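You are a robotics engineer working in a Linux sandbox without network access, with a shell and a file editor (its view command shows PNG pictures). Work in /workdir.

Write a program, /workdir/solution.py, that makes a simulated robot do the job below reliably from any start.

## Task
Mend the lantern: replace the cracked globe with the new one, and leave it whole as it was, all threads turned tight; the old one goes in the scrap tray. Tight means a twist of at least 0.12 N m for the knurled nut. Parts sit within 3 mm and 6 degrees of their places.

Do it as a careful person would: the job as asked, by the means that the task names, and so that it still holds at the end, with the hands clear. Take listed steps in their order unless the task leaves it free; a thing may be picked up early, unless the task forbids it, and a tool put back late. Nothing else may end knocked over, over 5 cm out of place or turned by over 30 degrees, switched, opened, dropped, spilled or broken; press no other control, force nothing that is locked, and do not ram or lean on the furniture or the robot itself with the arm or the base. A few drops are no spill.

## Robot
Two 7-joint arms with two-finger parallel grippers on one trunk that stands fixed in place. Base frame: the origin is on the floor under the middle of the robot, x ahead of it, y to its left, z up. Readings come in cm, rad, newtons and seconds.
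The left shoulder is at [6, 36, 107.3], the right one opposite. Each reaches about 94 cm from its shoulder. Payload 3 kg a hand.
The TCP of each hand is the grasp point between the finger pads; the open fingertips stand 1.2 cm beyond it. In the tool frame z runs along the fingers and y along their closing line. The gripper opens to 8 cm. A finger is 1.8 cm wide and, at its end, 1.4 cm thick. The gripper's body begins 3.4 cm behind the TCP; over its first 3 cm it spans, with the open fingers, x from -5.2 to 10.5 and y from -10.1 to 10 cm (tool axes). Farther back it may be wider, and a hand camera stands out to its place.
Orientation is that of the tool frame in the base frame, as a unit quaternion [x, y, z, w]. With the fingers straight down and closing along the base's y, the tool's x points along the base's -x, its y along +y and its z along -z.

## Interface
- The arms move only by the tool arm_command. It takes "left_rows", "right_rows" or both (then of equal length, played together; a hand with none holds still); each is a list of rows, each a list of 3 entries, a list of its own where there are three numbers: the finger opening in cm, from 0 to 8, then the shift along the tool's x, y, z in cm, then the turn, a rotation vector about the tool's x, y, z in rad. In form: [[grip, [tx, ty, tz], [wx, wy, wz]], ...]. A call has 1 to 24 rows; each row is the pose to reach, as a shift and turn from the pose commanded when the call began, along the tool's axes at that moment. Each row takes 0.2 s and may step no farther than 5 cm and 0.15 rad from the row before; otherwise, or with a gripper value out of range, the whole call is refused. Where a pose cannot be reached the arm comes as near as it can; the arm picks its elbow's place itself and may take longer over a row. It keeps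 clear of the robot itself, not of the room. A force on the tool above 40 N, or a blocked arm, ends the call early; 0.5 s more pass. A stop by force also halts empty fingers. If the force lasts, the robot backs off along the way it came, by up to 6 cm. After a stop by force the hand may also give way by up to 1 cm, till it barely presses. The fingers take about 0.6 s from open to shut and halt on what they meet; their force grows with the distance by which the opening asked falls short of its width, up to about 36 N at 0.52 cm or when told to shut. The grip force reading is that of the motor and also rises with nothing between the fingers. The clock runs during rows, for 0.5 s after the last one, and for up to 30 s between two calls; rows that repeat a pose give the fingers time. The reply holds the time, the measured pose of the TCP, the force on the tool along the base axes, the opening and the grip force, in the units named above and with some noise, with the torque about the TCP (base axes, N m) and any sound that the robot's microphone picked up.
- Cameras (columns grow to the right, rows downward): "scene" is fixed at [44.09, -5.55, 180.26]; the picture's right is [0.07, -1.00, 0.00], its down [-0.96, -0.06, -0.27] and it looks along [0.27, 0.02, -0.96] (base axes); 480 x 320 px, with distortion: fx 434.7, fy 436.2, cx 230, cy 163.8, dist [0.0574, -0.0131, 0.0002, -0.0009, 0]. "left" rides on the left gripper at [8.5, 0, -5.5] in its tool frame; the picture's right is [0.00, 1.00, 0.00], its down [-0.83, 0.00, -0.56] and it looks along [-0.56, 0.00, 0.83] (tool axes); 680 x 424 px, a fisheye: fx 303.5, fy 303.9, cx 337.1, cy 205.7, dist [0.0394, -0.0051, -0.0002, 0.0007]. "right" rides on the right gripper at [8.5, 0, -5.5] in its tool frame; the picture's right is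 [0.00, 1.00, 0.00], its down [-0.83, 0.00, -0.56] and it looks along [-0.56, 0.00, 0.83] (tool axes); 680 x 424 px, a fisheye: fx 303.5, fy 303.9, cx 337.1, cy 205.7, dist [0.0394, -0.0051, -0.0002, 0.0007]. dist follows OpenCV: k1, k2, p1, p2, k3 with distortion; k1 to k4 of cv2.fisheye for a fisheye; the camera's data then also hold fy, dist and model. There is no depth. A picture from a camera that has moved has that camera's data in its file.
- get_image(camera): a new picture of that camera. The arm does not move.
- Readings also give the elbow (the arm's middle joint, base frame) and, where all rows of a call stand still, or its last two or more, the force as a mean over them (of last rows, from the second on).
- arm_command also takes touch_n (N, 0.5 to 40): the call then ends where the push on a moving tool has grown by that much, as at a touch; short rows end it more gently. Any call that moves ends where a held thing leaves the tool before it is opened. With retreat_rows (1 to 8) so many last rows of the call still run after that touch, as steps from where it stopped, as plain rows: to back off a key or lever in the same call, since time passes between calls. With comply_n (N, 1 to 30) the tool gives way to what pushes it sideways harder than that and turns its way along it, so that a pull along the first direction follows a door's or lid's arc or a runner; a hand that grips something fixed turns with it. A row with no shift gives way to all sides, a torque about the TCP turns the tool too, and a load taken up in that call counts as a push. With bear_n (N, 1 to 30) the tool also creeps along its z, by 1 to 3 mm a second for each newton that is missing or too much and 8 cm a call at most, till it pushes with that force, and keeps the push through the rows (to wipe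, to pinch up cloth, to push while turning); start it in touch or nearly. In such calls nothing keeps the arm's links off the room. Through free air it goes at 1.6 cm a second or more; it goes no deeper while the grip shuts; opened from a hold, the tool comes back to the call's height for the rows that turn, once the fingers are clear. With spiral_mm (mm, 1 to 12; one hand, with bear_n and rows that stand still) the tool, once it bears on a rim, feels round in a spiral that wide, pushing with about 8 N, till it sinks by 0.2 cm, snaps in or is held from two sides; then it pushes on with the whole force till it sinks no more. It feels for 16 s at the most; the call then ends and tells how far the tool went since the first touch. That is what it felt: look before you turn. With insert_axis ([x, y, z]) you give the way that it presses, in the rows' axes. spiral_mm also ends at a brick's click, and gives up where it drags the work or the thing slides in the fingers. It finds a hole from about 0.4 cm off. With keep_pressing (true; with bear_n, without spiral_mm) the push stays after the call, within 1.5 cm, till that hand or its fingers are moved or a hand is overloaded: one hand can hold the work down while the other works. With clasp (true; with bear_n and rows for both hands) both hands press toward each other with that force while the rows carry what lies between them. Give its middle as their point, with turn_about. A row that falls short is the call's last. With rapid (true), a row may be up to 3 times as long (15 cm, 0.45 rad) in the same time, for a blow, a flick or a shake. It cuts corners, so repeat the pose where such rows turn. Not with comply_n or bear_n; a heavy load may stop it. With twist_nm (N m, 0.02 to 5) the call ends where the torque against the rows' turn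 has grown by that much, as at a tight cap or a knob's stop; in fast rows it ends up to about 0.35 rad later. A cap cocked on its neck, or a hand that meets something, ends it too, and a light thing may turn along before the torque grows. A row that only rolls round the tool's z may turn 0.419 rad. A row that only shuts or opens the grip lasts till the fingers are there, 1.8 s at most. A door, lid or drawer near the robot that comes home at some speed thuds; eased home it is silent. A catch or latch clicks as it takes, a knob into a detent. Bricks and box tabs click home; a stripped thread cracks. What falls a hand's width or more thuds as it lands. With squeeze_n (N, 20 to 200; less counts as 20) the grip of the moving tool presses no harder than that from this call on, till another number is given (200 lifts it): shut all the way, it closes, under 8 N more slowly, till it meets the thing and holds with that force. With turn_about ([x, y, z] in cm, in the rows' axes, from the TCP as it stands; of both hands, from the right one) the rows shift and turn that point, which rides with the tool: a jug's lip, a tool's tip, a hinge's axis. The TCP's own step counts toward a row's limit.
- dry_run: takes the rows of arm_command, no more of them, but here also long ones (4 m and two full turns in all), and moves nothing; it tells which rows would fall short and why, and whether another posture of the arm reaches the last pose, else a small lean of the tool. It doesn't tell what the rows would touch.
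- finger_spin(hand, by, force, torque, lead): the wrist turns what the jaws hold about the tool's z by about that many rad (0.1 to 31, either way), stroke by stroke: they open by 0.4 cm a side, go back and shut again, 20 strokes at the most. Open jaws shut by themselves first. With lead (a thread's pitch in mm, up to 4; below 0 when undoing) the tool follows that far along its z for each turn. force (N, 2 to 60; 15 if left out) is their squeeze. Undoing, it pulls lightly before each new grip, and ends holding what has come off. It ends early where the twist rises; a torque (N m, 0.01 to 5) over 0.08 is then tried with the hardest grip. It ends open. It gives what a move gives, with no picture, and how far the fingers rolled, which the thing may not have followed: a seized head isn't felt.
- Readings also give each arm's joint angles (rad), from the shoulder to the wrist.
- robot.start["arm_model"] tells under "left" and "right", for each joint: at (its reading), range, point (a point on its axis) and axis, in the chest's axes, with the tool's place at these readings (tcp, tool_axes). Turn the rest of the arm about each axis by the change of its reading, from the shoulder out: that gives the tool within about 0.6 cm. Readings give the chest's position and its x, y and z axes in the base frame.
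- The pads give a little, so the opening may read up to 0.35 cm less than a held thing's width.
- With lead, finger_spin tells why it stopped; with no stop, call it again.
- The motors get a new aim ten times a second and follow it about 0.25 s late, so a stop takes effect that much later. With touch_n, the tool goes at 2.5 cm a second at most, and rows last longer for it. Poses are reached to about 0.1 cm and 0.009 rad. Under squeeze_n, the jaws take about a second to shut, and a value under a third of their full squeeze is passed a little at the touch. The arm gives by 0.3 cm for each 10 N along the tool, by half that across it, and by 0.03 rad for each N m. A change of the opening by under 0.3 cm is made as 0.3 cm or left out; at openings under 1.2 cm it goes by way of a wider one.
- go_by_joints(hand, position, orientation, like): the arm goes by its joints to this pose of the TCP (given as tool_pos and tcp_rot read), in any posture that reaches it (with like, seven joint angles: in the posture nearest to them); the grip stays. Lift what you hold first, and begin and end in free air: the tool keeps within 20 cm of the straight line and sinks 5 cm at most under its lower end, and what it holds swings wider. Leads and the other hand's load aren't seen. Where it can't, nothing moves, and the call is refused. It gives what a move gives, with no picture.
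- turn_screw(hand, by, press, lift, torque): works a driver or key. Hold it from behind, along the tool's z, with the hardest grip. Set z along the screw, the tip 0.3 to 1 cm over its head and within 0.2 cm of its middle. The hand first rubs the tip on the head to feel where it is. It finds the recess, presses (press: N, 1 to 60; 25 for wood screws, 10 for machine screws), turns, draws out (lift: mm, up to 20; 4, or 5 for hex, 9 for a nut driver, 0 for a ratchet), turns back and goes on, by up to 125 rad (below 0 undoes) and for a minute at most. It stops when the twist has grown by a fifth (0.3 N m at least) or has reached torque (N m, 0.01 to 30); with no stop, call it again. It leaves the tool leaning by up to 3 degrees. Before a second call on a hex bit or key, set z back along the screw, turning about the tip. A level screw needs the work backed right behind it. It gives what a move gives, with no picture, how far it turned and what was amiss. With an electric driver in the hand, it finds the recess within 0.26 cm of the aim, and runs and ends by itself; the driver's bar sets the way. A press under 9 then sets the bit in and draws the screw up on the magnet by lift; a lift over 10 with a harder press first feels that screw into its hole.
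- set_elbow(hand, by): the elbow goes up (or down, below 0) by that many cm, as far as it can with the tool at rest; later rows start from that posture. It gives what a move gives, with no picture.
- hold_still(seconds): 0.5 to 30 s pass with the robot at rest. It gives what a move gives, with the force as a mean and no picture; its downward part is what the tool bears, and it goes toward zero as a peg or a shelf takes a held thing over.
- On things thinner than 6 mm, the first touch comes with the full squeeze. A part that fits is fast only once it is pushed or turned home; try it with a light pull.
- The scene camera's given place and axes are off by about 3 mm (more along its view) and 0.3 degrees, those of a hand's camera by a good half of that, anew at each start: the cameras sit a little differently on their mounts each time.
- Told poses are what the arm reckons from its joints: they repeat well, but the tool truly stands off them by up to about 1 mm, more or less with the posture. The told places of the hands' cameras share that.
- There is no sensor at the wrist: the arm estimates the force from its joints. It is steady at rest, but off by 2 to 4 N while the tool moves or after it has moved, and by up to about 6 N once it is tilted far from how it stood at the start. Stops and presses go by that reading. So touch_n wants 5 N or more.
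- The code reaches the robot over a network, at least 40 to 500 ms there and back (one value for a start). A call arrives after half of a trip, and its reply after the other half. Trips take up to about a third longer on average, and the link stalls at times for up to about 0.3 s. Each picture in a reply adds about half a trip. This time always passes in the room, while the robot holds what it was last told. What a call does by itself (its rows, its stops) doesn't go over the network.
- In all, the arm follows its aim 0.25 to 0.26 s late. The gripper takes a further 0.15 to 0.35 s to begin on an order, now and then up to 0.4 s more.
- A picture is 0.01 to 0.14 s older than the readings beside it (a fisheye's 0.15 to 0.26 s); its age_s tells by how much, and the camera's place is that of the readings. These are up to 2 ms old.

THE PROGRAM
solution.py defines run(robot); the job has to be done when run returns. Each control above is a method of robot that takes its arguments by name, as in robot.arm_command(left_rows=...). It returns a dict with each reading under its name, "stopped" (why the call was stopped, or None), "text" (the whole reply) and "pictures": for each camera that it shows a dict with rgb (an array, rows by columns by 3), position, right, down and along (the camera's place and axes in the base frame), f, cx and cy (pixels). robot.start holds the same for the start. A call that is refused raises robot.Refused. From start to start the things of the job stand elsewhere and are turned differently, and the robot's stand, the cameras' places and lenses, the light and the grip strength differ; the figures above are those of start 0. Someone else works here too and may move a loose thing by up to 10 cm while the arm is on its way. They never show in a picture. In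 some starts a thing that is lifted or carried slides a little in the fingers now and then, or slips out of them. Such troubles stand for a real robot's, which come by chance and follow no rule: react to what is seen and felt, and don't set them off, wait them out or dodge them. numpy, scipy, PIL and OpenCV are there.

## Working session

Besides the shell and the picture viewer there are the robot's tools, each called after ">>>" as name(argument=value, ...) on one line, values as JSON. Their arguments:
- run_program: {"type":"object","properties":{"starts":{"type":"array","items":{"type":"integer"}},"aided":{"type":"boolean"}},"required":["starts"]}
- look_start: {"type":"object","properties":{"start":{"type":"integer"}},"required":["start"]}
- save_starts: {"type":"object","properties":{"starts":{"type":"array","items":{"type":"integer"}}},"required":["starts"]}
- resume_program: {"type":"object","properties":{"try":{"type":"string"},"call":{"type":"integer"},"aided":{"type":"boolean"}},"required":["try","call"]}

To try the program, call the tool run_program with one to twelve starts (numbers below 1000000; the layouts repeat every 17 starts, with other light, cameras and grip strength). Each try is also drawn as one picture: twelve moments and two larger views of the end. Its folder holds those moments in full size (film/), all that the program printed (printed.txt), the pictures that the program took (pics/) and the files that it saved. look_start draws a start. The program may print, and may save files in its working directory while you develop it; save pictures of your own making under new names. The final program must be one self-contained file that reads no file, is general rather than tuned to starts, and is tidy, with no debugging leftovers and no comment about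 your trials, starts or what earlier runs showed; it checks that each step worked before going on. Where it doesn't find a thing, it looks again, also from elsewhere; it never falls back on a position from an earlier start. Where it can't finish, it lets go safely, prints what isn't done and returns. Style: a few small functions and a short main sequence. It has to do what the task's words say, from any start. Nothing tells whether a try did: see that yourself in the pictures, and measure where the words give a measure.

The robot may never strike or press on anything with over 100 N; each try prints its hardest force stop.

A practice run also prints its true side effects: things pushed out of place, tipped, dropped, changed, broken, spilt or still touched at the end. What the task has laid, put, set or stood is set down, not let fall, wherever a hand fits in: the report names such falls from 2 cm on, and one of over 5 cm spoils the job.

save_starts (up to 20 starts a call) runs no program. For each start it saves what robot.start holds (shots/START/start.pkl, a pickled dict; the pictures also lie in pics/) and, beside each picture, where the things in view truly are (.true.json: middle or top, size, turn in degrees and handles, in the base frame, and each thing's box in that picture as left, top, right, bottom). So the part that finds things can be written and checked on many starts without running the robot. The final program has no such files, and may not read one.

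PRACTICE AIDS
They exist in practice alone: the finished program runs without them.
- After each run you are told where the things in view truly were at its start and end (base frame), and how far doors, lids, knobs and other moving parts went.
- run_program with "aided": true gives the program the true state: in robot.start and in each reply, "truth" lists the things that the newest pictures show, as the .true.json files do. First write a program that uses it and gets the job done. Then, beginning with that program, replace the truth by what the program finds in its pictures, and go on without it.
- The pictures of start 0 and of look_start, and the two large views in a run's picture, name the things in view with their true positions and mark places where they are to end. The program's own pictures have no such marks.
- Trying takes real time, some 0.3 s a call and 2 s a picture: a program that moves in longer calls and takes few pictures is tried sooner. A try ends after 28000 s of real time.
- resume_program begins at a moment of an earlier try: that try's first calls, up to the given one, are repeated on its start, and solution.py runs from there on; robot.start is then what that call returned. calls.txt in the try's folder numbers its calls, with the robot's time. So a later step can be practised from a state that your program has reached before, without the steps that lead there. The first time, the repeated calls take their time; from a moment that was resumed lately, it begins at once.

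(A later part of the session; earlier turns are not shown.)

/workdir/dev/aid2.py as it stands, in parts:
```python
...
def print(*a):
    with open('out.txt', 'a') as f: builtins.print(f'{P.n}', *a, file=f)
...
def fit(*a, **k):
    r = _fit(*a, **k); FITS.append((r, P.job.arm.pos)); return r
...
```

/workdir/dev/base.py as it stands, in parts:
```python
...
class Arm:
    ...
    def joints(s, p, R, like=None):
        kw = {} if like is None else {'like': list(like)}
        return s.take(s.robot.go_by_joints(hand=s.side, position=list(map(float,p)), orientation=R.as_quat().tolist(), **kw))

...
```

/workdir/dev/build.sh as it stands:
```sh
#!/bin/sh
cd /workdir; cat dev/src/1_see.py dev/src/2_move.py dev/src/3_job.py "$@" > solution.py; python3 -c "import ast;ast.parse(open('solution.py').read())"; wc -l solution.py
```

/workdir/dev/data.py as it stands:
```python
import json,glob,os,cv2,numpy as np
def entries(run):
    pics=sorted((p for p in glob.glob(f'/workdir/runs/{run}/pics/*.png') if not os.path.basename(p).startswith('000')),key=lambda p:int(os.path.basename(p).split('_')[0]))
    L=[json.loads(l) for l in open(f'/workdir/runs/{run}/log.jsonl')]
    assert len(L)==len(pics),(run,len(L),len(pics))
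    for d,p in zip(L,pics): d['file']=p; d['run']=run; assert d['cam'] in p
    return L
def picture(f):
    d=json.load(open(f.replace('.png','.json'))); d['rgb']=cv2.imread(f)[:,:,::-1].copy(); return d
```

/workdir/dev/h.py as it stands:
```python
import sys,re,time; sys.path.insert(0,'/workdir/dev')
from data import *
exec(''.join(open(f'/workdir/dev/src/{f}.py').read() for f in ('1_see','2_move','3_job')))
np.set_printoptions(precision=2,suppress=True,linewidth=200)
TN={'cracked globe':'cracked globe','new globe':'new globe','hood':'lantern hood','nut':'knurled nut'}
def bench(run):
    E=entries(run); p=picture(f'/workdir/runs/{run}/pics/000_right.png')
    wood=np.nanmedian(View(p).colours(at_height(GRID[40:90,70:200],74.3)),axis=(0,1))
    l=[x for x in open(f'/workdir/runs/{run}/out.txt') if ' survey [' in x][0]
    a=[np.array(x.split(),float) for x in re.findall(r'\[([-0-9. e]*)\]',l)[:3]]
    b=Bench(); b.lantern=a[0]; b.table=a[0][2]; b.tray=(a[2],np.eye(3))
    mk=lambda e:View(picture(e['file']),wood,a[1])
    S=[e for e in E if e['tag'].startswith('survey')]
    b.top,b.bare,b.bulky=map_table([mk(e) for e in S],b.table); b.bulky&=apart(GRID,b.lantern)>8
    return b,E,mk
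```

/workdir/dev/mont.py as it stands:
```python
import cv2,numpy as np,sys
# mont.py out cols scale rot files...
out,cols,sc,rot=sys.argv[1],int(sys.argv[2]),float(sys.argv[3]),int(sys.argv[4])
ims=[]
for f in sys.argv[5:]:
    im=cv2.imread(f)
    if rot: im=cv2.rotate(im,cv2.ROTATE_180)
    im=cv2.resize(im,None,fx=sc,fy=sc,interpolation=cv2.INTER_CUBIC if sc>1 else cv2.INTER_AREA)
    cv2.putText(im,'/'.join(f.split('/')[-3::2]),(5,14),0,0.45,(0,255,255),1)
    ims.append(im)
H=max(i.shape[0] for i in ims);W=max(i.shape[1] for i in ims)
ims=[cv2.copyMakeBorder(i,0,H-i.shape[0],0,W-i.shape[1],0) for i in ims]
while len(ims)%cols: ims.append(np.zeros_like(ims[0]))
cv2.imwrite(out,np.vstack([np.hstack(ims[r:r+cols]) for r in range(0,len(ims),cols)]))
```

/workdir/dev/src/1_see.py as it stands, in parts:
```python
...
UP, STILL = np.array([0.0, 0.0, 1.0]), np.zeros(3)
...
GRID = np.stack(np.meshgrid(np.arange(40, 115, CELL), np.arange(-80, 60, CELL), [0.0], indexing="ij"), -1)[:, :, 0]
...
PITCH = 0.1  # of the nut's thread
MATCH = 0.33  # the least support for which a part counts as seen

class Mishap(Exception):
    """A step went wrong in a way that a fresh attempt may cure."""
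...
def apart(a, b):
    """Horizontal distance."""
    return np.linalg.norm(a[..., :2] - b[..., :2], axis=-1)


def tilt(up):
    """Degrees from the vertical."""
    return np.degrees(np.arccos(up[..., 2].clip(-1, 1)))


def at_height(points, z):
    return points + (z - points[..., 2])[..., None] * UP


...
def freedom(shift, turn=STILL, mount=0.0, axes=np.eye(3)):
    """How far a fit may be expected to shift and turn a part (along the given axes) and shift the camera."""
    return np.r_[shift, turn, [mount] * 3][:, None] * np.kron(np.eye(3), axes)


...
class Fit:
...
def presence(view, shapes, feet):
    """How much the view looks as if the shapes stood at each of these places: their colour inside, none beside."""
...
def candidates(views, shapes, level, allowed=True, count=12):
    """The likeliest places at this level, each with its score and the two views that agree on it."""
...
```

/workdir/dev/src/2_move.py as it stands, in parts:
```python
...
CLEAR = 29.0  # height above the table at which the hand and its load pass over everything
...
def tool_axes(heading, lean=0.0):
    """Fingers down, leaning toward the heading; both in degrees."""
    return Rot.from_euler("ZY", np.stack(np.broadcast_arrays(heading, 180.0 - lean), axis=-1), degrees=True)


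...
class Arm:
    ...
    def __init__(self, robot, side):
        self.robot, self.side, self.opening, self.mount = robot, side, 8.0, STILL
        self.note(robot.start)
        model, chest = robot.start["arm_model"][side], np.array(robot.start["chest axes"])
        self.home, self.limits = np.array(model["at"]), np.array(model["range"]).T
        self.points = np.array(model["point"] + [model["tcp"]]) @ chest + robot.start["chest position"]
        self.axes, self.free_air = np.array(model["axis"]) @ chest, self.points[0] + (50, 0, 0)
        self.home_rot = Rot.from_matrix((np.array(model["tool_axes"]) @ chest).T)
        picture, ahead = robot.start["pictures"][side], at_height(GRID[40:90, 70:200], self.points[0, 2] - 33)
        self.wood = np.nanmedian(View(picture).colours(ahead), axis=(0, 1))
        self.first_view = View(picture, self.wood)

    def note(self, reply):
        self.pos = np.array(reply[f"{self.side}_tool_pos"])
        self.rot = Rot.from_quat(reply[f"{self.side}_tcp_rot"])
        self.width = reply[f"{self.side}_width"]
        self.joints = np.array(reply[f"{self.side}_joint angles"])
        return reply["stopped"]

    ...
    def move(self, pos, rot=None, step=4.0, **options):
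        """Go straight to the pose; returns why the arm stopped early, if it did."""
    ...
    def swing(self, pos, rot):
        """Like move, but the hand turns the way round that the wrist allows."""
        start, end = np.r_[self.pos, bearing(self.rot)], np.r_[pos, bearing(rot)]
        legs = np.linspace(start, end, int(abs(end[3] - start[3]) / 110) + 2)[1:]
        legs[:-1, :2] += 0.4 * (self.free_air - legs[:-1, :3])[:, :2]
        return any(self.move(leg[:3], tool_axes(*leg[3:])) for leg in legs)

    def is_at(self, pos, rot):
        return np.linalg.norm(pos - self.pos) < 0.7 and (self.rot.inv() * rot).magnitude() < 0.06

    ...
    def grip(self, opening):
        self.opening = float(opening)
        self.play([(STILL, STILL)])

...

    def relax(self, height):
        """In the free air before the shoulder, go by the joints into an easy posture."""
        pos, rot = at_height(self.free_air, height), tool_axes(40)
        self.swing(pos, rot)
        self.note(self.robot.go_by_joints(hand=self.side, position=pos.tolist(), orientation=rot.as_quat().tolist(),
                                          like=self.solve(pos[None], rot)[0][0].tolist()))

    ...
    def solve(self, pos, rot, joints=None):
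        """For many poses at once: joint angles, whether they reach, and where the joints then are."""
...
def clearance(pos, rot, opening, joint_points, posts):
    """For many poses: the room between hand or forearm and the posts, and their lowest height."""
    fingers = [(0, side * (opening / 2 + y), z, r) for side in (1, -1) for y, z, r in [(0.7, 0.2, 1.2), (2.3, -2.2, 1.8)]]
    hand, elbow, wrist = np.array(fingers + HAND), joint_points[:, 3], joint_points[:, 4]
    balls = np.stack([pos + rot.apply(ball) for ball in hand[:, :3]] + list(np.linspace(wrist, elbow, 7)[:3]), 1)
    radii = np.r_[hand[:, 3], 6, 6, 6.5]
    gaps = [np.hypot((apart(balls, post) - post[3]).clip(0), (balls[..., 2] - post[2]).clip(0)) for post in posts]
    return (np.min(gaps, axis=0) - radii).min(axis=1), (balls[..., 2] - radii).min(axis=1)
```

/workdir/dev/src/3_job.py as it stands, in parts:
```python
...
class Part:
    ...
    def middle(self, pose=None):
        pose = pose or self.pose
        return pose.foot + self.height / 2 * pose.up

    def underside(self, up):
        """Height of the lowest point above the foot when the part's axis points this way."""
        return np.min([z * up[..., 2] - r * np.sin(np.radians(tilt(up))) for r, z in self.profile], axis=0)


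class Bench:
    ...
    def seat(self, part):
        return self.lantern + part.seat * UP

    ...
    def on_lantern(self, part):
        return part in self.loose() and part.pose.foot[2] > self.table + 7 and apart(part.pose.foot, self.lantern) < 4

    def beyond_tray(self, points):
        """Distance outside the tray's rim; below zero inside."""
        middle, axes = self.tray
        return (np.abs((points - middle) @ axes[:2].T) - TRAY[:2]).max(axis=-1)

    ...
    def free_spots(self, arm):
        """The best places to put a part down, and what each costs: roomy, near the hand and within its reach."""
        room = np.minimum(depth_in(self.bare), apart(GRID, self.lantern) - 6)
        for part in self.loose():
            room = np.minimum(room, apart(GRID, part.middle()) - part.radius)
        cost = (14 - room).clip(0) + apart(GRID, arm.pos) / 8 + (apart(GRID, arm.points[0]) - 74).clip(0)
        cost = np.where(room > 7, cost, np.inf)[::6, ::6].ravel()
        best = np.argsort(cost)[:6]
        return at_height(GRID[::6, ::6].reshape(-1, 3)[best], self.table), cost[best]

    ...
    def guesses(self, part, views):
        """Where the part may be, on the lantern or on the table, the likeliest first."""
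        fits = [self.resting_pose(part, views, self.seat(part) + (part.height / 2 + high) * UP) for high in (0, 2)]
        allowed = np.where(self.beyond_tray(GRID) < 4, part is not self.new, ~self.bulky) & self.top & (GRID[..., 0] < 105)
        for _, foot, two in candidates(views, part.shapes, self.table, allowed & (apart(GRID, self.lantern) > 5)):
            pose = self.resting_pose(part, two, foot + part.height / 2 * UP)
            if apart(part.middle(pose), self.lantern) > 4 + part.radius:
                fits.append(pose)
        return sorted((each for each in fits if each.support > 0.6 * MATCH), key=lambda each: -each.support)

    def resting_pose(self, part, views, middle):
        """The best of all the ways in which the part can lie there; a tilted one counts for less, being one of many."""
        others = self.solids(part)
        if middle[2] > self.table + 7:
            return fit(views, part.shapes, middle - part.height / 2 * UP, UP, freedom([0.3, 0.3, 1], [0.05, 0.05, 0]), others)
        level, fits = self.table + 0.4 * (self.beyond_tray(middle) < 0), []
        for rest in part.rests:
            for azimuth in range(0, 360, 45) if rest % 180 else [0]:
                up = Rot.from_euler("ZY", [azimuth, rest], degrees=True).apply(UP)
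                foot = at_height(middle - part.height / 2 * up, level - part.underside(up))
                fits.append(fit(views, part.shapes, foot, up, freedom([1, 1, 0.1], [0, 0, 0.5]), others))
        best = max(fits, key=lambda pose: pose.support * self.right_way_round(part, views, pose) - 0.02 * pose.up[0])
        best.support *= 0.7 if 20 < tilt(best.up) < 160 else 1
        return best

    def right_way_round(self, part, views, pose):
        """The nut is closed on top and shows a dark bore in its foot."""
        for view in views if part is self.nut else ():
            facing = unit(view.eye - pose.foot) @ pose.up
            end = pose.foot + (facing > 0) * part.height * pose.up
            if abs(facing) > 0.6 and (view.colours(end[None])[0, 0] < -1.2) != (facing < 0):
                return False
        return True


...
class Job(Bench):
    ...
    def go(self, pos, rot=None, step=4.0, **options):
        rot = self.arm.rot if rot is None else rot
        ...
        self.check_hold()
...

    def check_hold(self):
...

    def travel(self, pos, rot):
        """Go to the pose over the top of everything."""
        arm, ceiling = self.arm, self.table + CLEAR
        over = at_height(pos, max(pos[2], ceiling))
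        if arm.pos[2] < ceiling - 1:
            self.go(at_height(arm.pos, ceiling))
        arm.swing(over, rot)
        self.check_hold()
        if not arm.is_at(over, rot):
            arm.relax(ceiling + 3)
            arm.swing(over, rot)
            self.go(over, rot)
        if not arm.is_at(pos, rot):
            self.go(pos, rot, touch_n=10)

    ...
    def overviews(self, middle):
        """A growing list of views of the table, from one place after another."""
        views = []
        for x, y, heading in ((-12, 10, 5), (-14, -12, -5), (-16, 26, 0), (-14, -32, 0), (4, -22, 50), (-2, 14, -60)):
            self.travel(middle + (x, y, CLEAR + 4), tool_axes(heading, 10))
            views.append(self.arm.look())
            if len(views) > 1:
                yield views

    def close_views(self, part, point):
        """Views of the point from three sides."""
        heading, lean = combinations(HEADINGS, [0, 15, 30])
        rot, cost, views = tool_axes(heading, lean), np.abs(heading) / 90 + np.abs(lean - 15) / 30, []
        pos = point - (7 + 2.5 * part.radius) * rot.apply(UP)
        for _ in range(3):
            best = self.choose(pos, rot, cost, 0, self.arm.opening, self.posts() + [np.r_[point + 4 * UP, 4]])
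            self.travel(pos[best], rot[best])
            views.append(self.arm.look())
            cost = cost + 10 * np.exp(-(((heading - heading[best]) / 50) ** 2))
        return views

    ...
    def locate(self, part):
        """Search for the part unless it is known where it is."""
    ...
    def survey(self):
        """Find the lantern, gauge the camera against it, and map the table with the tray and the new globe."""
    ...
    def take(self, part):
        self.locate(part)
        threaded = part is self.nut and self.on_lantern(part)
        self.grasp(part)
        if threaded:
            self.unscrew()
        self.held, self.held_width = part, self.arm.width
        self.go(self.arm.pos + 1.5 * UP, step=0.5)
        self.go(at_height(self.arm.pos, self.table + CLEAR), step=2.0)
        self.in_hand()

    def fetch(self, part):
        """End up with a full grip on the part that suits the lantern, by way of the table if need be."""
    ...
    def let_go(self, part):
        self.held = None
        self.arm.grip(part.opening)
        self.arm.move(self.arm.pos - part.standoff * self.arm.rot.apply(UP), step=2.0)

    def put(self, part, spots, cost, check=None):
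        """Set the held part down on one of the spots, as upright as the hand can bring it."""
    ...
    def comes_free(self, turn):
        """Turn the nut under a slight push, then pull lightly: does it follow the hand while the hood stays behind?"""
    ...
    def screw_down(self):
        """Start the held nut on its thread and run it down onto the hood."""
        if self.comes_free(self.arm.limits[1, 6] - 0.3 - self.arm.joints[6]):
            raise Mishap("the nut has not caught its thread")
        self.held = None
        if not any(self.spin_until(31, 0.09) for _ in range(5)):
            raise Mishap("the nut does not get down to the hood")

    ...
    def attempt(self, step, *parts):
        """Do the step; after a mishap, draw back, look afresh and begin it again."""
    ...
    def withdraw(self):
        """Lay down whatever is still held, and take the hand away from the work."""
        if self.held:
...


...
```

```bash
cd /workdir && python3 - <<'E'
p='dev/src/2_move.py'
s=open(p).read()
s=s.replace('''        self.joints = np.array(reply[f"{self.side}_joint angles"])
''','''        self.joints, self.elbow = np.array(reply[f"{self.side}_joint angles"]), np.array(reply[f"{self.side}_elbow"])
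''')
s=s.replace('''        self.home, self.limits = np.array(model["at"]), np.array(model["range"]).T
''','''        self.home, self.limits = np.array(model["at"]), np.array(model["range"]).T
        self.limits[0, 3] = 0.45  # the elbow is never quite straight
''')
s=s.replace('''    def relax(self, height):
        """In the free air before the shoulder, go by the joints into an easy posture."""
        pos, rot = at_height(self.free_air, height), tool_axes(40)
        self.swing(pos, rot)
''','''    def is_cramped(self):
        """Whether the posture has strayed from the one that solve finds."""
        return abs(self.joints[0]) > 1.7 or np.linalg.norm(self.solve(self.pos[None], self.rot)[2][0, 3] - self.elbow) > 16

    def relax(self, height):
        """In the free air before the shoulder, go by the joints into an easy posture."""
        pos, rot = at_height(self.free_air, height), tool_axes(40)
        self.swing(pos, rot)
        self.note(self.robot.set_elbow(hand=self.side, by=40))
''')
s=s.replace("list(np.linspace(wrist, elbow, 7)[:3]), 1)\n    radii = np.r_[hand[:, 3], 6, 6, 6.5]","list(np.linspace(wrist, elbow, 7)[:4]), 1)\n    radii = np.r_[hand[:, 3], 6, 7, 9, 11]")
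open(p,'w').write(s)

p='dev/src/3_job.py'
s=open(p).read()
s=s.replace('''        if arm.pos[2] < ceiling - 1:
            self.go(at_height(arm.pos, ceiling))
        arm.swing(over, rot)
        self.check_hold()
        if not arm.is_at(over, rot):
''','''        self.rise()
        arm.swing(over, rot)
        self.check_hold()
        if not arm.is_at(over, rot) or arm.is_cramped():
''')
s=s.replace('''    def travel(self, pos, rot):
''','''    def rise(self, step=4.0):
        """Go straight up to the height of travel; a stretched arm has to draw in to get there."""
        arm, ceiling = self.arm, self.table + CLEAR
        for inward in (0, 0.2, 0.4):
            if arm.pos[2] > ceiling - 0.5:
                return
            stopped = arm.move(at_height(arm.pos + inward * (arm.free_air - arm.pos), ceiling), step=step)
            self.check_hold()
            if stopped:
                raise Mishap(stopped)

    def travel(self, pos, rot):
''')
s=s.replace('''        self.go(at_height(self.arm.pos, self.table + CLEAR), step=2.0)
''','''        self.rise(2.0)
''')
s=s.replace("(4, -22, 50), (-2, 14, -60)","(-2, -26, 50), (-10, 10, -60)")
s=s.replace("[0, 0] < -1.2)","[0, 0] < -0.6)")
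s=s.replace('''        fits = [self.resting_pose(part, views, self.seat(part) + (part.height / 2 + high) * UP) for high in (0, 2)]
''','''        heights = () if part is self.new and self.on_lantern(self.old) else (0, 2)
        fits = [self.resting_pose(part, views, self.seat(part) + (part.height / 2 + high) * UP) for high in heights]
''')
s=s.replace('''        cost = np.where(room > 7, cost, np.inf)[::6, ::6].ravel()
        best = np.argsort(cost)[:6]
        return at_height(GRID[::6, ::6].reshape(-1, 3)[best], self.table), cost[best]''','''        cost = np.where(room > 7, cost, np.inf)[::8, ::8].ravel()
        best = np.argsort(cost)[:14]
        return at_height(GRID[::8, ::8].reshape(-1, 3)[best], self.table), cost[best]''')
old=s[s.index("        level, fits = self.table + 0.4"):s.index("    def right_way_round(")]
new='''
        def best_of(starts):
            fits = [fit(views, part.shapes, foot, up, freedom([1, 1, 0.1], [0, 0, 0.5]), others) for foot, up in starts]
            return max(fits, key=lambda pose: pose.support * self.right_way_round(part, views, pose) - 0.02 * pose.up[0])

        level = self.table + 0.4 * (self.beyond_tray(middle) < 0)
        angles = [(azimuth, rest) for rest in part.rests for azimuth in (range(0, 360, 45) if rest % 180 else [0])]
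        ups = Rot.from_euler("ZY", angles, degrees=True).apply(UP)
        pose = best_of((at_height(middle - part.height / 2 * up, level - part.underside(up)), up) for up in ups)
        if 20 < tilt(pose.up) < 160:
            along = part.height * pose.up * (1, 1, 0)
            pose = best_of((pose.foot + share * along, pose.up) for share in np.linspace(-0.5, 0.5, 7))
            pose.support *= 0.7
        return pose

'''
s=s.replace(old,new)
open(p,'w').write(s)
E
cat > /tmp/v/u2.py <<'E'
exec(open('/workdir/dev/h.py').read())
def test(run,name,lo,hi):
    b,E,mk=bench(run); part=[p for p in b.parts if p.name==name][0]
    O=[e for e in E if lo<=e['n']<=hi and e['tag'].endswith('overviews')][:6]; V=[mk(e) for e in O]; T=O[-1]['T']; c=np.array(T[TN[name]]['centre'])
    for p in b.parts:
        if p is not part: p.pose=Fit(np.array(T[TN[p.name]]['centre'])-(p.height/2+74-b.table)*UP,UP)
    print(run,name,c,T[TN[name]]['tilt'])
    for k in range(2,len(V)+1):
        t=time.time(); G=b.guesses(part,V[:k])
        print(k,'%.1fs'%(time.time()-t),*['(d%.1f %.2f t%d)'%(apart(part.middle(r),c),r.support,tilt(r.up)) for r in G[:6]])
    C=[e for e in E if lo<=e['n']<=hi and e['tag'].endswith('close_views')]
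    for k in range(0,len(C)-2,3):
        e=C[k]; aim=np.array(e['pos'])+(7+2.5*part.radius)*Rot.from_quat(e['rot']).apply(UP)
        r=b.resting_pose(part,[mk(x) for x in C[k:k+3]],aim); print('  close',e['n'],'aim d%.1f -> d%.1f %.2f t%d'%(apart(aim,c),apart(part.middle(r),c),r.support,tilt(r.up)))
if __name__=='__main__':
    test('024_start0','new globe',495,530)
    test('024_start0','new globe',572,622)
    test('024_start8','new globe',680,744)
    test('024_start8','new globe',16,31)
E
python3 /tmp/v/u2.py
```

```text
024_start0 new globe [ 64.4 -65.   76.9] 90
2 5.0s (d52.9 0.24 t89)
3 4.2s (d53.9 0.23 t89)
4 4.4s (d53.9 0.23 t89) (d77.9 0.20 t89)
5 5.5s (d0.3 0.40 t89) (d29.5 0.25 t89) (d53.9 0.23 t89) (d77.9 0.20 t89)
  close 501 aim d29.2 -> d26.8 0.16 t89
  close 516 aim d54.1 -> d52.9 0.20 t89
024_start0 new globe [ 64.4 -65.   76.9] 90
2 5.0s (d52.8 0.21 t89)
3 4.9s (d29.1 0.25 t89) (d52.8 0.21 t89)
4 4.9s (d29.1 0.25 t89) (d54.4 0.23 t89)
5 4.6s (d29.1 0.25 t89) (d54.4 0.23 t89)
6 4.2s (d29.1 0.25 t89) (d54.4 0.23 t89) (d3.9 0.21 t0)
  close 580 aim d29.5 -> d29.8 0.14 t0
  close 595 aim d54.3 -> d56.8 0.20 t89
  close 612 aim d3.7 -> d2.2 0.10 t89
024_start8 new globe [59.6 -7.7 76.9] 90
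2 4.2s (d0.2 0.44 t89) (d47.0 0.22 t89)
3 4.4s (d0.3 0.47 t89) (d0.3 0.47 t89) (d39.1 0.32 t89) (d47.0 0.22 t89)
4 4.7s (d0.2 0.53 t89) (d0.3 0.47 t89) (d0.3 0.47 t89) (d39.1 0.32 t89) (d46.8 0.23 t89) (d38.4 0.21 t89)
5 4.6s (d0.2 0.53 t89) (d0.3 0.47 t89) (d0.3 0.47 t89) (d39.1 0.32 t89) (d46.8 0.23 t89) (d38.4 0.21 t89)
6 4.6s (d0.2 0.53 t89) (d0.3 0.47 t89) (d39.1 0.32 t89) (d37.3 0.26 t89) (d46.8 0.23 t89) (d38.4 0.21 t89)
  close 688 aim d1.6 -> d0.1 0.42 t89
  close 701 aim d45.2 -> d48.0 0.21 t89
  close 715 aim d37.3 -> d39.1 0.13 t89
  close 728 aim d2.5 -> d0.1 0.45 t89
024_start8 new globe [ 84.3 -10.3  77.7] 0
2 4.3s (d23.9 0.22 t89)
  close 22 aim d17.8 -> d17.9 0.39 t0
```

```bash
cd /workdir && cat > /tmp/v/u4.py <<'E'
exec(open('/workdir/dev/h.py').read())
run='024_start0'; b,E,mk=bench(run); part=b.new
O=[e for e in E if 572<=e['n']<=622 and e['tag'].endswith('overviews')][:6]; V=[mk(e) for e in O]; c=np.array(O[-1]['T']['new globe']['centre'])
os.system('python3 dev/mont.py /tmp/v/m.png 3 0.66 1 '+' '.join(e['file'] for e in O))
allowed = np.where(b.beyond_tray(GRID) < 4, part is not b.new, ~b.bulky) & b.top & (GRID[..., 0] < 105)& (apart(GRID, b.lantern) > 5)
print('allowed at truth',allowed[apart(GRID,c)<4].mean(), 'top',b.top[apart(GRID,c)<4].mean())
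for k in (2,4,5,6):
    print(k,[(f[:2].tolist(),round(float(s),2)) for s,f,_ in candidates(V[:k],part.shapes,b.table,allowed)])
for v in V: print(np.round(presence(v,part.shapes,GRID+b.table*UP)[apart(GRID,c)<3].max(),2),end=' ')
E
python3 /tmp/v/u4.py
```

```text
allowed at truth 1.0 top 1.0
2 [([97.0, -22.0], 0.66), ([100.5, 59.0], 0.59), ([93.0, -11.0], 0.52), ([76.5, -70.5], 0.48), ([88.0, -4.5], 0.43), ([97.5, 58.0], 0.42), ([87.5, 0.5], 0.42), ([70.5, -36.5], 0.42), ([89.5, -11.0], 0.42), ([104.5, -66.0], 0.41), ([104.5, 59.0], 0.4), ([89.5, -9.0], 0.4)]
4 [([72.5, -35.5], 0.89), ([97.5, -23.0], 0.67), ([62.0, -62.5], 0.65), ([77.0, -69.0], 0.6), ([100.5, 59.0], 0.59), ([80.5, -69.5], 0.59), ([68.0, -15.5], 0.59), ([69.0, 59.5], 0.57), ([93.0, -11.0], 0.57), ([93.0, -68.0], 0.53), ([83.5, -68.5], 0.52), ([95.0, 59.0], 0.52)]
5 [([72.5, -35.5], 0.89), ([97.5, -23.0], 0.67), ([62.0, -62.5], 0.65), ([77.0, -69.0], 0.6), ([100.5, 59.0], 0.59), ([80.5, -69.5], 0.59), ([68.0, -15.5], 0.59), ([69.0, 59.5], 0.57), ([93.0, -11.0], 0.57), ([92.0, 12.5], 0.55), ([93.0, -68.0], 0.53), ([83.5, -68.5], 0.52)]
6 [([72.5, -35.5], 0.89), ([97.5, -23.0], 0.67), ([68.5, -21.5], 0.66), ([86.5, 7.0], 0.66), ([62.0, -62.5], 0.65), ([64.5, -60.5], 0.62), ([100.0, -67.5], 0.61), ([93.0, -68.0], 0.6), ([77.0, -69.0], 0.6), ([100.5, 59.0], 0.59), ([81.5, -68.5], 0.59), ([68.0, -15.5], 0.59)]
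0.0 0.8 0.0 0.99 0.0 0.63 
```

View /tmp/v/m.png

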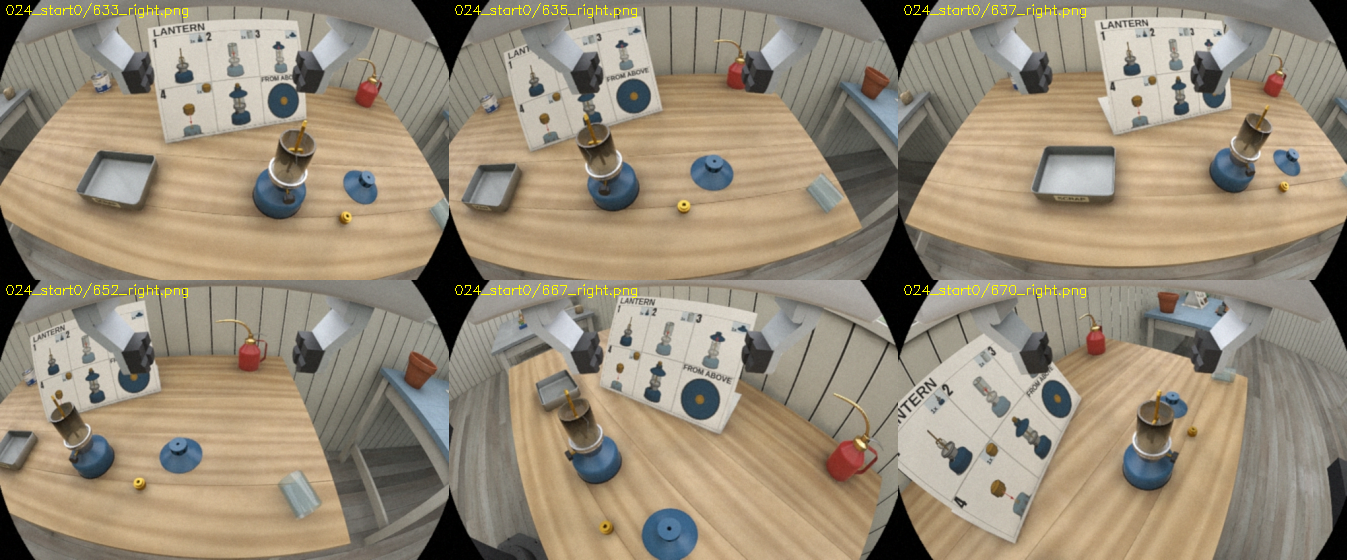

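```bash
cd /workdir && python3 - <<'E'
p='dev/src/3_job.py'
s=open(p).read()
s=s.replace('''            fits = [fit(views, part.shapes, foot, up, freedom([1, 1, 0.1], [0, 0, 0.5]), others) for foot, up in starts]
''','''            free, reach = freedom([1, 1, 0.1], [0, 0, 0.5]), min(0.6 * part.radius, 1.7)
            fits = [fit(views, part.shapes, foot, up, free, others, reach) for foot, up in starts]
''')
open(p,'w').write(s)
E
python3 /tmp/v/u2.py; cat > /tmp/v/u5.py <<'E'
exec(open('/tmp/v/u2.py').read().split("if __name__")[0])
for s in (0,3,4,5,6,7,9,12): test(f'020_start{s}','new globe',16,33)
test('019_start8','new globe',16,45); test('019_start2','new globe',16,33)
E
python3 /tmp/v/u5.py
```

```text
024_start0 new globe [ 64.4 -65.   76.9] 90
2 4.9s (d52.9 0.24 t89) (d28.7 0.21 t89)
3 4.5s (d0.2 0.51 t89) (d54.0 0.23 t89) (d56.1 0.20 t89)
4 4.6s (d0.2 0.51 t89) (d54.0 0.23 t89) (d56.1 0.20 t89) (d77.9 0.20 t89)
5 4.9s (d0.2 0.51 t89) (d0.4 0.42 t89) (d29.6 0.25 t89) (d54.0 0.23 t89) (d77.9 0.20 t89)
  close 501 aim d29.2 -> d28.0 0.12 t89
  close 516 aim d54.1 -> d53.0 0.20 t89
024_start0 new globe [ 64.4 -65.   76.9] 90
2 4.8s (d52.8 0.21 t89)
3 5.0s (d28.6 0.24 t89) (d52.8 0.21 t89)
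4 5.1s (d0.2 0.51 t89) (d28.6 0.24 t89) (d54.4 0.23 t89)
5 4.8s (d0.2 0.51 t89) (d28.6 0.24 t89) (d54.4 0.23 t89)
6 5.1s (d0.2 0.51 t89) (d0.3 0.45 t89) (d28.6 0.24 t89) (d54.4 0.23 t89) (d75.5 0.22 t89)
  close 580 aim d29.5 -> d28.8 0.12 t89
  close 595 aim d54.3 -> d52.7 0.20 t89
  close 612 aim d3.7 -> d0.4 0.23 t89
024_start8 new globe [59.6 -7.7 76.9] 90
2 5.2s (d0.2 0.44 t89) (d46.9 0.22 t89)
3 4.9s (d0.3 0.47 t89) (d0.3 0.47 t89) (d39.4 0.33 t89) (d46.9 0.22 t89)
4 5.1s (d0.3 0.53 t89) (d0.3 0.47 t89) (d0.3 0.47 t89) (d39.4 0.33 t89) (d47.7 0.26 t89) (d38.3 0.21 t89)
5 4.9s (d0.3 0.53 t89) (d0.3 0.47 t89) (d0.3 0.47 t89) (d0.2 0.46 t89) (d39.4 0.33 t89) (d47.7 0.26 t89)
6 4.9s (d0.3 0.53 t89) (d0.3 0.47 t89) (d0.2 0.46 t89) (d39.4 0.33 t89) (d39.0 0.26 t89) (d47.7 0.26 t89)
  close 688 aim d1.6 -> d0.1 0.42 t89
  close 701 aim d45.2 -> d47.9 0.21 t89
  close 715 aim d37.3 -> d40.5 0.17 t89
  close 728 aim d2.5 -> d0.1 0.46 t89
024_start8 new globe [ 84.3 -10.3  77.7] 0
2 4.4s (d24.1 0.21 t89)
  close 22 aim d17.8 -> d17.9 0.39 t0
020_start0 new globe [68.1 -4.5 77.7] 0
2 4.5s (d0.1 0.40 t0)
  close 22 aim d0.2 -> d0.1 0.38 t0
020_start3 new globe [72.  -7.7 77.7] 0
2 4.3s (d0.1 0.52 t0) (d31.7 0.23 t89) (d23.1 0.20 t89)
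  close 22 aim d0.2 -> d0.1 0.45 t0
020_start4 new globe [67.1  1.  77.7] 0
2 4.1s (d0.3 0.44 t0)
  close 22 aim d0.4 -> d0.1 0.43 t0
020_start5 new globe [62.  -2.6 77.7] 0
2 4.5s (d0.2 0.39 t0) (d39.6 0.21 t89)
  close 22 aim d0.3 -> d0.0 0.40 t0
020_start6 new globe [69.5  2.5 77.7] 0
2 4.7s (d0.1 0.40 t0)
  close 22 aim d0.2 -> d0.0 0.43 t0
020_start7 new globe [77.8  5.  77.7] 0
2 4.8s (d0.3 0.48 t0) (d20.5 0.22 t89)
  close 22 aim d0.5 -> d0.1 0.48 t0
020_start9 new globe [78.  -3.  77.7] 0
2 4.4s (d0.3 0.43 t0) (d0.3 0.43 t0) (d15.0 0.21 t89)
  close 22 aim d0.4 -> d0.2 0.39 t0
020_start12 new globe [ 88.7 -13.3  77.7] 0
2 4.2s (d0.6 0.34 t0) (d1.3 0.28 t0)
  close 22 aim d1.4 -> d0.2 0.40 t0
019_start8 new globe [ 84.3 -10.3  77.7] 0
2 4.7s
  close 22 aim d17.9 -> d17.9 0.39 t0
019_start2 new globe [72.2  2.1 77.7] 0
2 4.7s (d0.1 0.54 t0)
  close 22 aim d0.1 -> d0.0 0.42 t0
```

```bash
cd /workdir && python3 - <<'E'
p='dev/src/1_see.py'
s=open(p).read()
s=s.replace("MATCH = 0.33","MATCH = 0.3")
open(p,'w').write(s)
p='dev/src/3_job.py'
s=open(p).read()
s=s.replace("np.abs(heading) / 90 + np.abs(lean - 15) / 30, []","np.abs(heading) / 90 + np.abs(lean - 15 - part.lean / 3) / 20, []")
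s=s.replace('''        if self.comes_free(self.arm.limits[1, 6] - 0.3 - self.arm.joints[6]):
            raise Mishap("the nut has not caught its thread")
        self.held = None
''','''        self.held = None
        if self.comes_free(self.arm.limits[1, 6] - 0.3 - self.arm.joints[6]):
            self.held = self.nut
            raise Mishap("the nut has not caught its thread")
''')
open(p,'w').write(s)
E
cat > dev/x6.py <<'E'


def _drops(job, part, count, rng):
    arm = job.arm
    def drop(part):
        job.fetch(part)
        spots = job.free_spots(arm)[0]; spot = spots[np.argmin(apart(spots, np.array([70, -35, 0])) + rng.uniform(0, 8, len(spots)))]
        rot = tool_axes(rng.choice([-20, 0, 20]), part.lean + rng.choice([0, -15, 15]))
        job.travel(at_height(spot, job.table + CLEAR), rot)
        job.go(at_height(spot, job.table + rng.uniform(9, 20)), rot)
        arm.grip(8); job.held = None; part.pose = None
        P.hold_still(seconds=2)
    for k in range(count):
        if not job.attempt(drop, part): return
        n = P.n
        ok = job.attempt(job.fetch, part)
        print('DROPTEST', part.name, k, ok, P.n - n, 'calls')
        if not ok: return
    job.attempt(job.park, part)

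def _run(robot):
    job = Job(robot); arm = job.arm
    rng = np.random.default_rng(int(arm.pos[0] * 100))
    job.survey(); job.locate(job.new)
    job.attempt(job.park, job.nut)
    _drops(job, job.nut, 6, rng)
    _drops(job, job.new, 3, rng)
    job.withdraw()
E
dev/build.sh dev/aid2.py dev/x6.py
```

```text
1032 solution.py
```

>>> run_program(starts=[0,8,11,12], aided=true)

```text
start 0: the program ran to its end; ended at 1005 s after 454 calls; force stops 0; side effects: lantern nut on the floor; picture: runs/026_start0/film.png
truly, at the start (base frame, cm): new globe middle [68.1, -4.5, 77.7], turned -153.0 degrees; lantern hood middle [73.0, -19.0, 91.6], turned -90.0 degrees; knurled nut middle [73.0, -19.0, 94.7], turned -90.0 degrees; cracked globe middle [73.0, -19.0, 86.6], turned -90.0 degrees; scrap tray top [73.0, 17.0, 74.4], turned -90.0 degrees; scrap tray middle [73.0, 17.0, 75.7], turned -90.0 degrees; gas lantern valve knob middle [68.4, -19.0, 81.2], turned to 0.0 degrees (shut 0.0, open 180.0)
truly, at the end (base frame, cm): new globe middle [68.0, -40.0, 77.7], turned -176.0 degrees; lantern hood middle [73.1, -19.0, 91.6], turned -111.0 degrees; knurled nut middle [38.2, -21.0, 1.3], turned 66.0 degrees; cracked globe middle [73.1, -19.0, 86.6], turned -89.0 degrees; scrap tray top [73.0, 17.0, 74.4], turned -90.0 degrees; gas lantern valve knob middle [68.5, -19.1, 81.2], turned to 0.0 degrees (shut 0.0, open 180.0); gas lantern middle [73.0, -19.0, 84.2], turned -89.0 degrees
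truly, parts that move: gas lantern valve knob turns from 0 (shut) to 180 (open) degrees: 0 at the start, 0 to 0 on the way, 0 at the end

start 8: the program ran to its end; ended at 1749 s after 737 calls; force stops 0; side effects: none; picture: runs/026_start8/film.png
truly, at the start (base frame, cm): new globe middle [84.3, -10.3, 77.7], turned 85.0 degrees; lantern hood middle [73.0, -24.0, 91.6], turned -90.0 degrees; knurled nut middle [73.0, -24.0, 94.7], turned -90.0 degrees; cracked globe middle [73.0, -24.0, 86.6], turned -90.0 degrees; scrap tray top [73.0, 12.0, 74.4], turned -90.0 degrees; scrap tray middle [73.0, 12.0, 75.7], turned -90.0 degrees
truly, at the end (base frame, cm): 
truly, parts that move: gas lantern valve knob turns from 0 (shut) to 180 (open) degrees: 0 at the start, 0 to 0 on the way, 0 at the end

start 11: the program ran to its end; ended at 834 s after 428 calls; force stops 0; side effects: lantern nut on the floor; picture: runs/026_start11/film.png
truly, at the start (base frame, cm): new globe middle [74.4, -0.3, 77.7], turned -163.0 degrees; lantern hood middle [78.0, -14.0, 91.6], turned -90.0 degrees; knurled nut middle [78.0, -14.0, 94.7], turned -90.0 degrees; cracked globe middle [78.0, -14.0, 86.6], turned -90.0 degrees; scrap tray top [78.0, 22.0, 74.4], turned -90.0 degrees; scrap tray middle [78.0, 22.0, 75.7], turned -90.0 degrees; gas lantern valve knob middle [73.4, -14.0, 81.2], turned to 0.0 degrees (shut 0.0, open 180.0)
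truly, at the end (base frame, cm): new globe middle [76.1, -35.9, 77.7], turned 145.0 degrees; lantern hood middle [78.3, -14.1, 91.6], turned 102.0 degrees; knurled nut middle [-87.7, -18.0, 1.3], turned 124.0 degrees; cracked globe middle [78.2, -14.1, 86.6], turned -89.0 degrees; scrap tray top [78.0, 22.0, 74.4], turned -90.0 degrees; gas lantern valve knob middle [73.7, -14.3, 81.2], turned to 0.0 degrees (shut 0.0, open 180.0); gas lantern middle [78.2, -14.1, 84.2], turned -87.0 degrees
truly, parts that move: gas lantern valve knob turns from 0 (shut) to 180 (open) degrees: 0 at the start, 0 to 0 on the way, 0 at the end

start 12: the program ran to its end; ended at 976 s after 416 calls; force stops 0; side effects: none; picture: runs/026_start12/film.png
truly, at the start (base frame, cm): new globe middle [88.7, -13.3, 77.7], turned -105.0 degrees; lantern hood middle [78.0, -24.0, 91.6], turned -90.0 degrees; knurled nut middle [78.0, -24.0, 94.7], turned -90.0 degrees; cracked globe middle [78.0, -24.0, 86.6], turned -90.0 degrees; scrap tray top [78.0, 12.0, 74.4], turned -90.0 degrees; gas lantern valve knob middle [73.4, -24.0, 81.2], turned to 0.0 degrees (shut 0.0, open 180.0)
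truly, at the end (base frame, cm): new globe middle [88.7, -13.3, 77.7], turned -105.0 degrees; lantern hood middle [78.3, -23.9, 91.6], turned 93.0 degrees; knurled nut middle [71.2, -43.4, 75.3], turned -135.0 degrees; cracked globe middle [78.2, -24.0, 86.6], turned -89.0 degrees; scrap tray top [78.0, 12.0, 74.4], turned -90.0 degrees; gas lantern valve knob middle [73.6, -24.3, 81.2], turned to 0.0 degrees (shut 0.0, open 180.0); gas lantern middle [78.2, -24.0, 84.2], turned -86.0 degrees
truly, parts that move: gas lantern valve knob turns from 0 (shut) to 180 (open) degrees: 0 at the start, 0 to 0 on the way, 0 at the end
```

```bash
cd /workdir/runs; for s in 0 8 11 12; do echo == $s; grep -E '^[0-9]+ (DROPTEST|resting|[a-z_<>]+:|CRASH|by joints)|STOP' 026_start$s/out.txt | sed -e 's/resting \([a-z ]*\) \[[^]]*\] ->/\1/' -e 's/\(true tilt [0-9]*\).*/\1/' -e 's/by joints.*/relax/'| cut -c1-130 | tr -s ' ' | head -50; done
```

```text
== 0
33 new globe [68.21 -4.58 77.78] tilt 0.0 sup 0.42 err [ 0.11 -0.08 0.08] true tilt 0
165 nut [ 72.02 -39.99 74.98] tilt 0.0 sup 0.77 err [ 0.02 0.01 -0.02] true tilt 0
178 DROPTEST nut 0 True 30 calls
195 fetch: the nut is not to be seen
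209 fetch: the nut is not to be seen
223 fetch: the nut is not to be seen
237 fetch: the nut is not to be seen
251 fetch: the nut is not to be seen
265 fetch: the nut is not to be seen
267 DROPTEST nut 1 False 85 calls
282 drop: it found no way there; nothing moved
285 drop: it found no way there; nothing moved
288 drop: it found no way there; nothing moved
292 relax
314 new globe [ 81.35 -36.5 76.91] tilt 90.0 sup 0.42 err [-0.05 -0. 0.01] true tilt 90
329 DROPTEST new globe 0 True 32 calls
351 new globe [ 86.43 -36.38 76.94] tilt 90.0 sup 0.45 err [-0.07 0.02 0.04] true tilt 90
366 DROPTEST new globe 1 True 32 calls
371 relax
393 new globe [ 76.15 -37.04 76.86] tilt 90.0 sup 0.44 err [-0.05 -0.04 -0.04] true tilt 90
401 relax
415 DROPTEST new globe 2 True 39 calls
419 park: it found no way there; nothing moved
422 park: it found no way there; nothing moved
425 park: it found no way there; nothing moved
428 park: it found no way there; nothing moved
431 park: it found no way there; nothing moved
435 relax
== 8
30 new globe [101.35 -30.4 76.65] tilt 90.0 sup 0.23 err [ 17.05 -20.1 -1.05] true tilt 0
44 new globe [ 84.42 -10.46 77.69] tilt 0.0 sup 0.44 err [ 0.12 -0.16 -0.01] true tilt 0
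176 nut [ 60.48 -45.46 74.99] tilt 180.0 sup 0.78 err [-0.02 -0.06 -0.01] true tilt 180
182 fetch: the nut is not where it was
202 nut [ 56.6 -38.15 74.97] tilt 180.0 sup 0.76 err [ 0. -0.05 -0.03] true tilt 180
242 nut [ 66.92 -45.04 75.04] tilt 0.0 sup 0.70 err [ 0.02 -0.14 -0.16] true tilt 90
255 DROPTEST nut 0 True 96 calls
276 nut [ 74.13 -46.84 74.98] tilt 180.0 sup 0.76 err [-0.07 -0.14 -0.02] true tilt 180
316 nut [ 67.21 -47.83 75.05] tilt 0.0 sup 0.69 err [ 0.01 -0.13 -0.25] true tilt 90
329 DROPTEST nut 1 True 70 calls
350 nut [ 77.53 -43.3 74.87] tilt 0.0 sup 0.78 err [ 0.03 -0.1 -0.13] true tilt 0
363 DROPTEST nut 2 True 30 calls
384 nut [ 68. -44.01 74.88] tilt 0.0 sup 0.76 err [-0. -0.11 -0.12] true tilt 0
397 DROPTEST nut 3 True 30 calls
418 nut [ 77.13 -44.26 74.88] tilt 0.0 sup 0.78 err [-0.07 -0.06 -0.12] true tilt 0
431 DROPTEST nut 4 True 30 calls
452 nut [ 83.23 -57.34 75.14] tilt 90.0 sup 0.57 err [ 0.03 -0.14 -0.16] true tilt 90
456 fetch: the nut is not where it was
475 nut [ 83.2 -57.36 75.07] tilt 0.0 sup 0.68 err [-0. -0.16 -0.23] true tilt 90
509 DROPTEST nut 5 True 74 calls
533 drop: it found no way there; nothing moved
546 relax
559 new globe [ 78.01 -36.12 76.84] tilt 90.0 sup 0.47 err [ 0.01 -0.12 -0.06] true tilt 90
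574 DROPTEST new globe 0 True 37 calls
596 new globe [ 72.22 -39.87 77.68] tilt 0.0 sup 0.45 err [-0.08 -0.17 -0.02] true tilt 180
609 DROPTEST new globe 1 True 30 calls
629 new globe [101.33 -30.34 76.65] tilt 90.0 sup 0.22 err [44.93 9.66 -0.25] true tilt 89
646 new globe [ 79.88 -31.59 76.67] tilt 90.0 sup 0.03 err [23.48 8.41 -0.23] true tilt 89
661 new globe [94.3 -6.52 76.67] tilt 90.0 sup 0.14 err [37.9 33.48 -0.23] true tilt 89
676 new globe [ 56.34 -40.04 76.84] tilt 90.0 sup 0.48 err [-0.06 -0.04 -0.06] true tilt 89
713 new globe [ 64.67 -47.64 77.69] tilt 0.0 sup 0.53 err [-0.03 -0.14 -0.01] true tilt 180
726 DROPTEST new globe 2 True 113 calls
== 11
32 new globe [74.41 -0.33 77.79] tilt 0.0 sup 0.47 err [ 0.01 -0.03 0.09] true tilt 0
164 nut [ 92.29 -35.95 74.96] tilt 0.0 sup 0.76 err [-0.01 0.05 -0.04] true tilt 0
198 DROPTEST nut 0 True 50 calls
216 fetch: the nut is not to be seen
230 fetch: the nut is not to be seen
245 fetch: the nut is not to be seen
259 fetch: the nut is not to be seen
274 fetch: the nut is not to be seen
289 fetch: the nut is not to be seen
291 DROPTEST nut 1 False 89 calls
316 relax
329 new globe [ 81.57 -32.35 76.91] tilt 90.0 sup 0.45 err [-0.03 0.05 0.01] true tilt 90
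344 DROPTEST new globe 0 True 37 calls
365 new globe [ 72.12 -35.63 77.76] tilt 0.0 sup 0.49 err [ 0.02 -0.03 0.06] true tilt 180
379 DROPTEST new globe 1 True 30 calls
383 relax
404 new globe [ 74.16 -35.17 77.77] tilt 0.0 sup 0.47 err [-0.04 0.03 0.07] true tilt 180
418 DROPTEST new globe 2 True 30 calls
== 12
30 new globe [ 88.85 -13.4 77.65] tilt 0.0 sup 0.44 err [ 0.15 -0.1 -0.05] true tilt 0
140 STOP fetch/take/rise/move stopped in row 6 (right hand): the held thing left the tool; the commanded pose is now the measured 
140 drop: the nut slipped out of the fingers
159 nut [ 76.17 -42.6 75.16] tilt 90.0 sup 0.58 err [-0.03 -0.1 -0.14] true tilt 90
199 nut [ 71.22 -43.45 75.16] tilt 62.0 sup 0.56 err [ 0.02 -0.05 -0.14] true tilt 50
207 drop: the nut is not where it was
226 nut [ 71.2 -43.41 75.18] tilt 62.0 sup 0.56 err [ 0. -0.01 -0.12] true tilt 50
234 drop: the nut is not where it was
253 nut [ 71.2 -43.45 75.12] tilt 62.0 sup 0.55 err [-0. -0.05 -0.18] true tilt 50
259 drop: the nut is not where it was
278 nut [ 71.21 -43.47 75.15] tilt 62.0 sup 0.56 err [ 0.01 -0.07 -0.15] true tilt 50
284 drop: the nut is not where it was
303 nut [ 71.23 -43.45 75.16] tilt 62.0 sup 0.56 err [ 0.03 -0.05 -0.14] true tilt 50
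309 drop: the nut is not where it was
311 drop: there is no free way for the hand
329 new globe [ 88.97 -13.51 77.61] tilt 0.0 sup 0.44 err [ 0.27 -0.21 -0.09] true tilt 0
329 drop: there is no free way for the hand
347 new globe [ 88.86 -13.45 77.64] tilt 0.0 sup 0.42 err [ 0.16 -0.15 -0.06] true tilt 0
347 drop: there is no free way for the hand
365 new globe [ 85.49 -82.54 76.65] tilt 90.0 sup 0.09 err [ -3.21 -69.24 -1.05] true tilt 0
377 new globe [ 88.84 -13.37 77.64] tilt 0.0 sup 0.43 err [ 0.14 -0.07 -0.06] true tilt 0
377 drop: there is no free way for the hand
394 new globe [ 88.86 -13.38 77.66] tilt 0.0 sup 0.43 err [ 0.16 -0.08 -0.04] true tilt 0
394 drop: there is no free way for the hand
412 new globe [ 88.84 -13.42 77.64] tilt 0.0 sup 0.44 err [ 0.14 -0.12 -0.06] true tilt 0
412 drop: there is no free way for the hand
```

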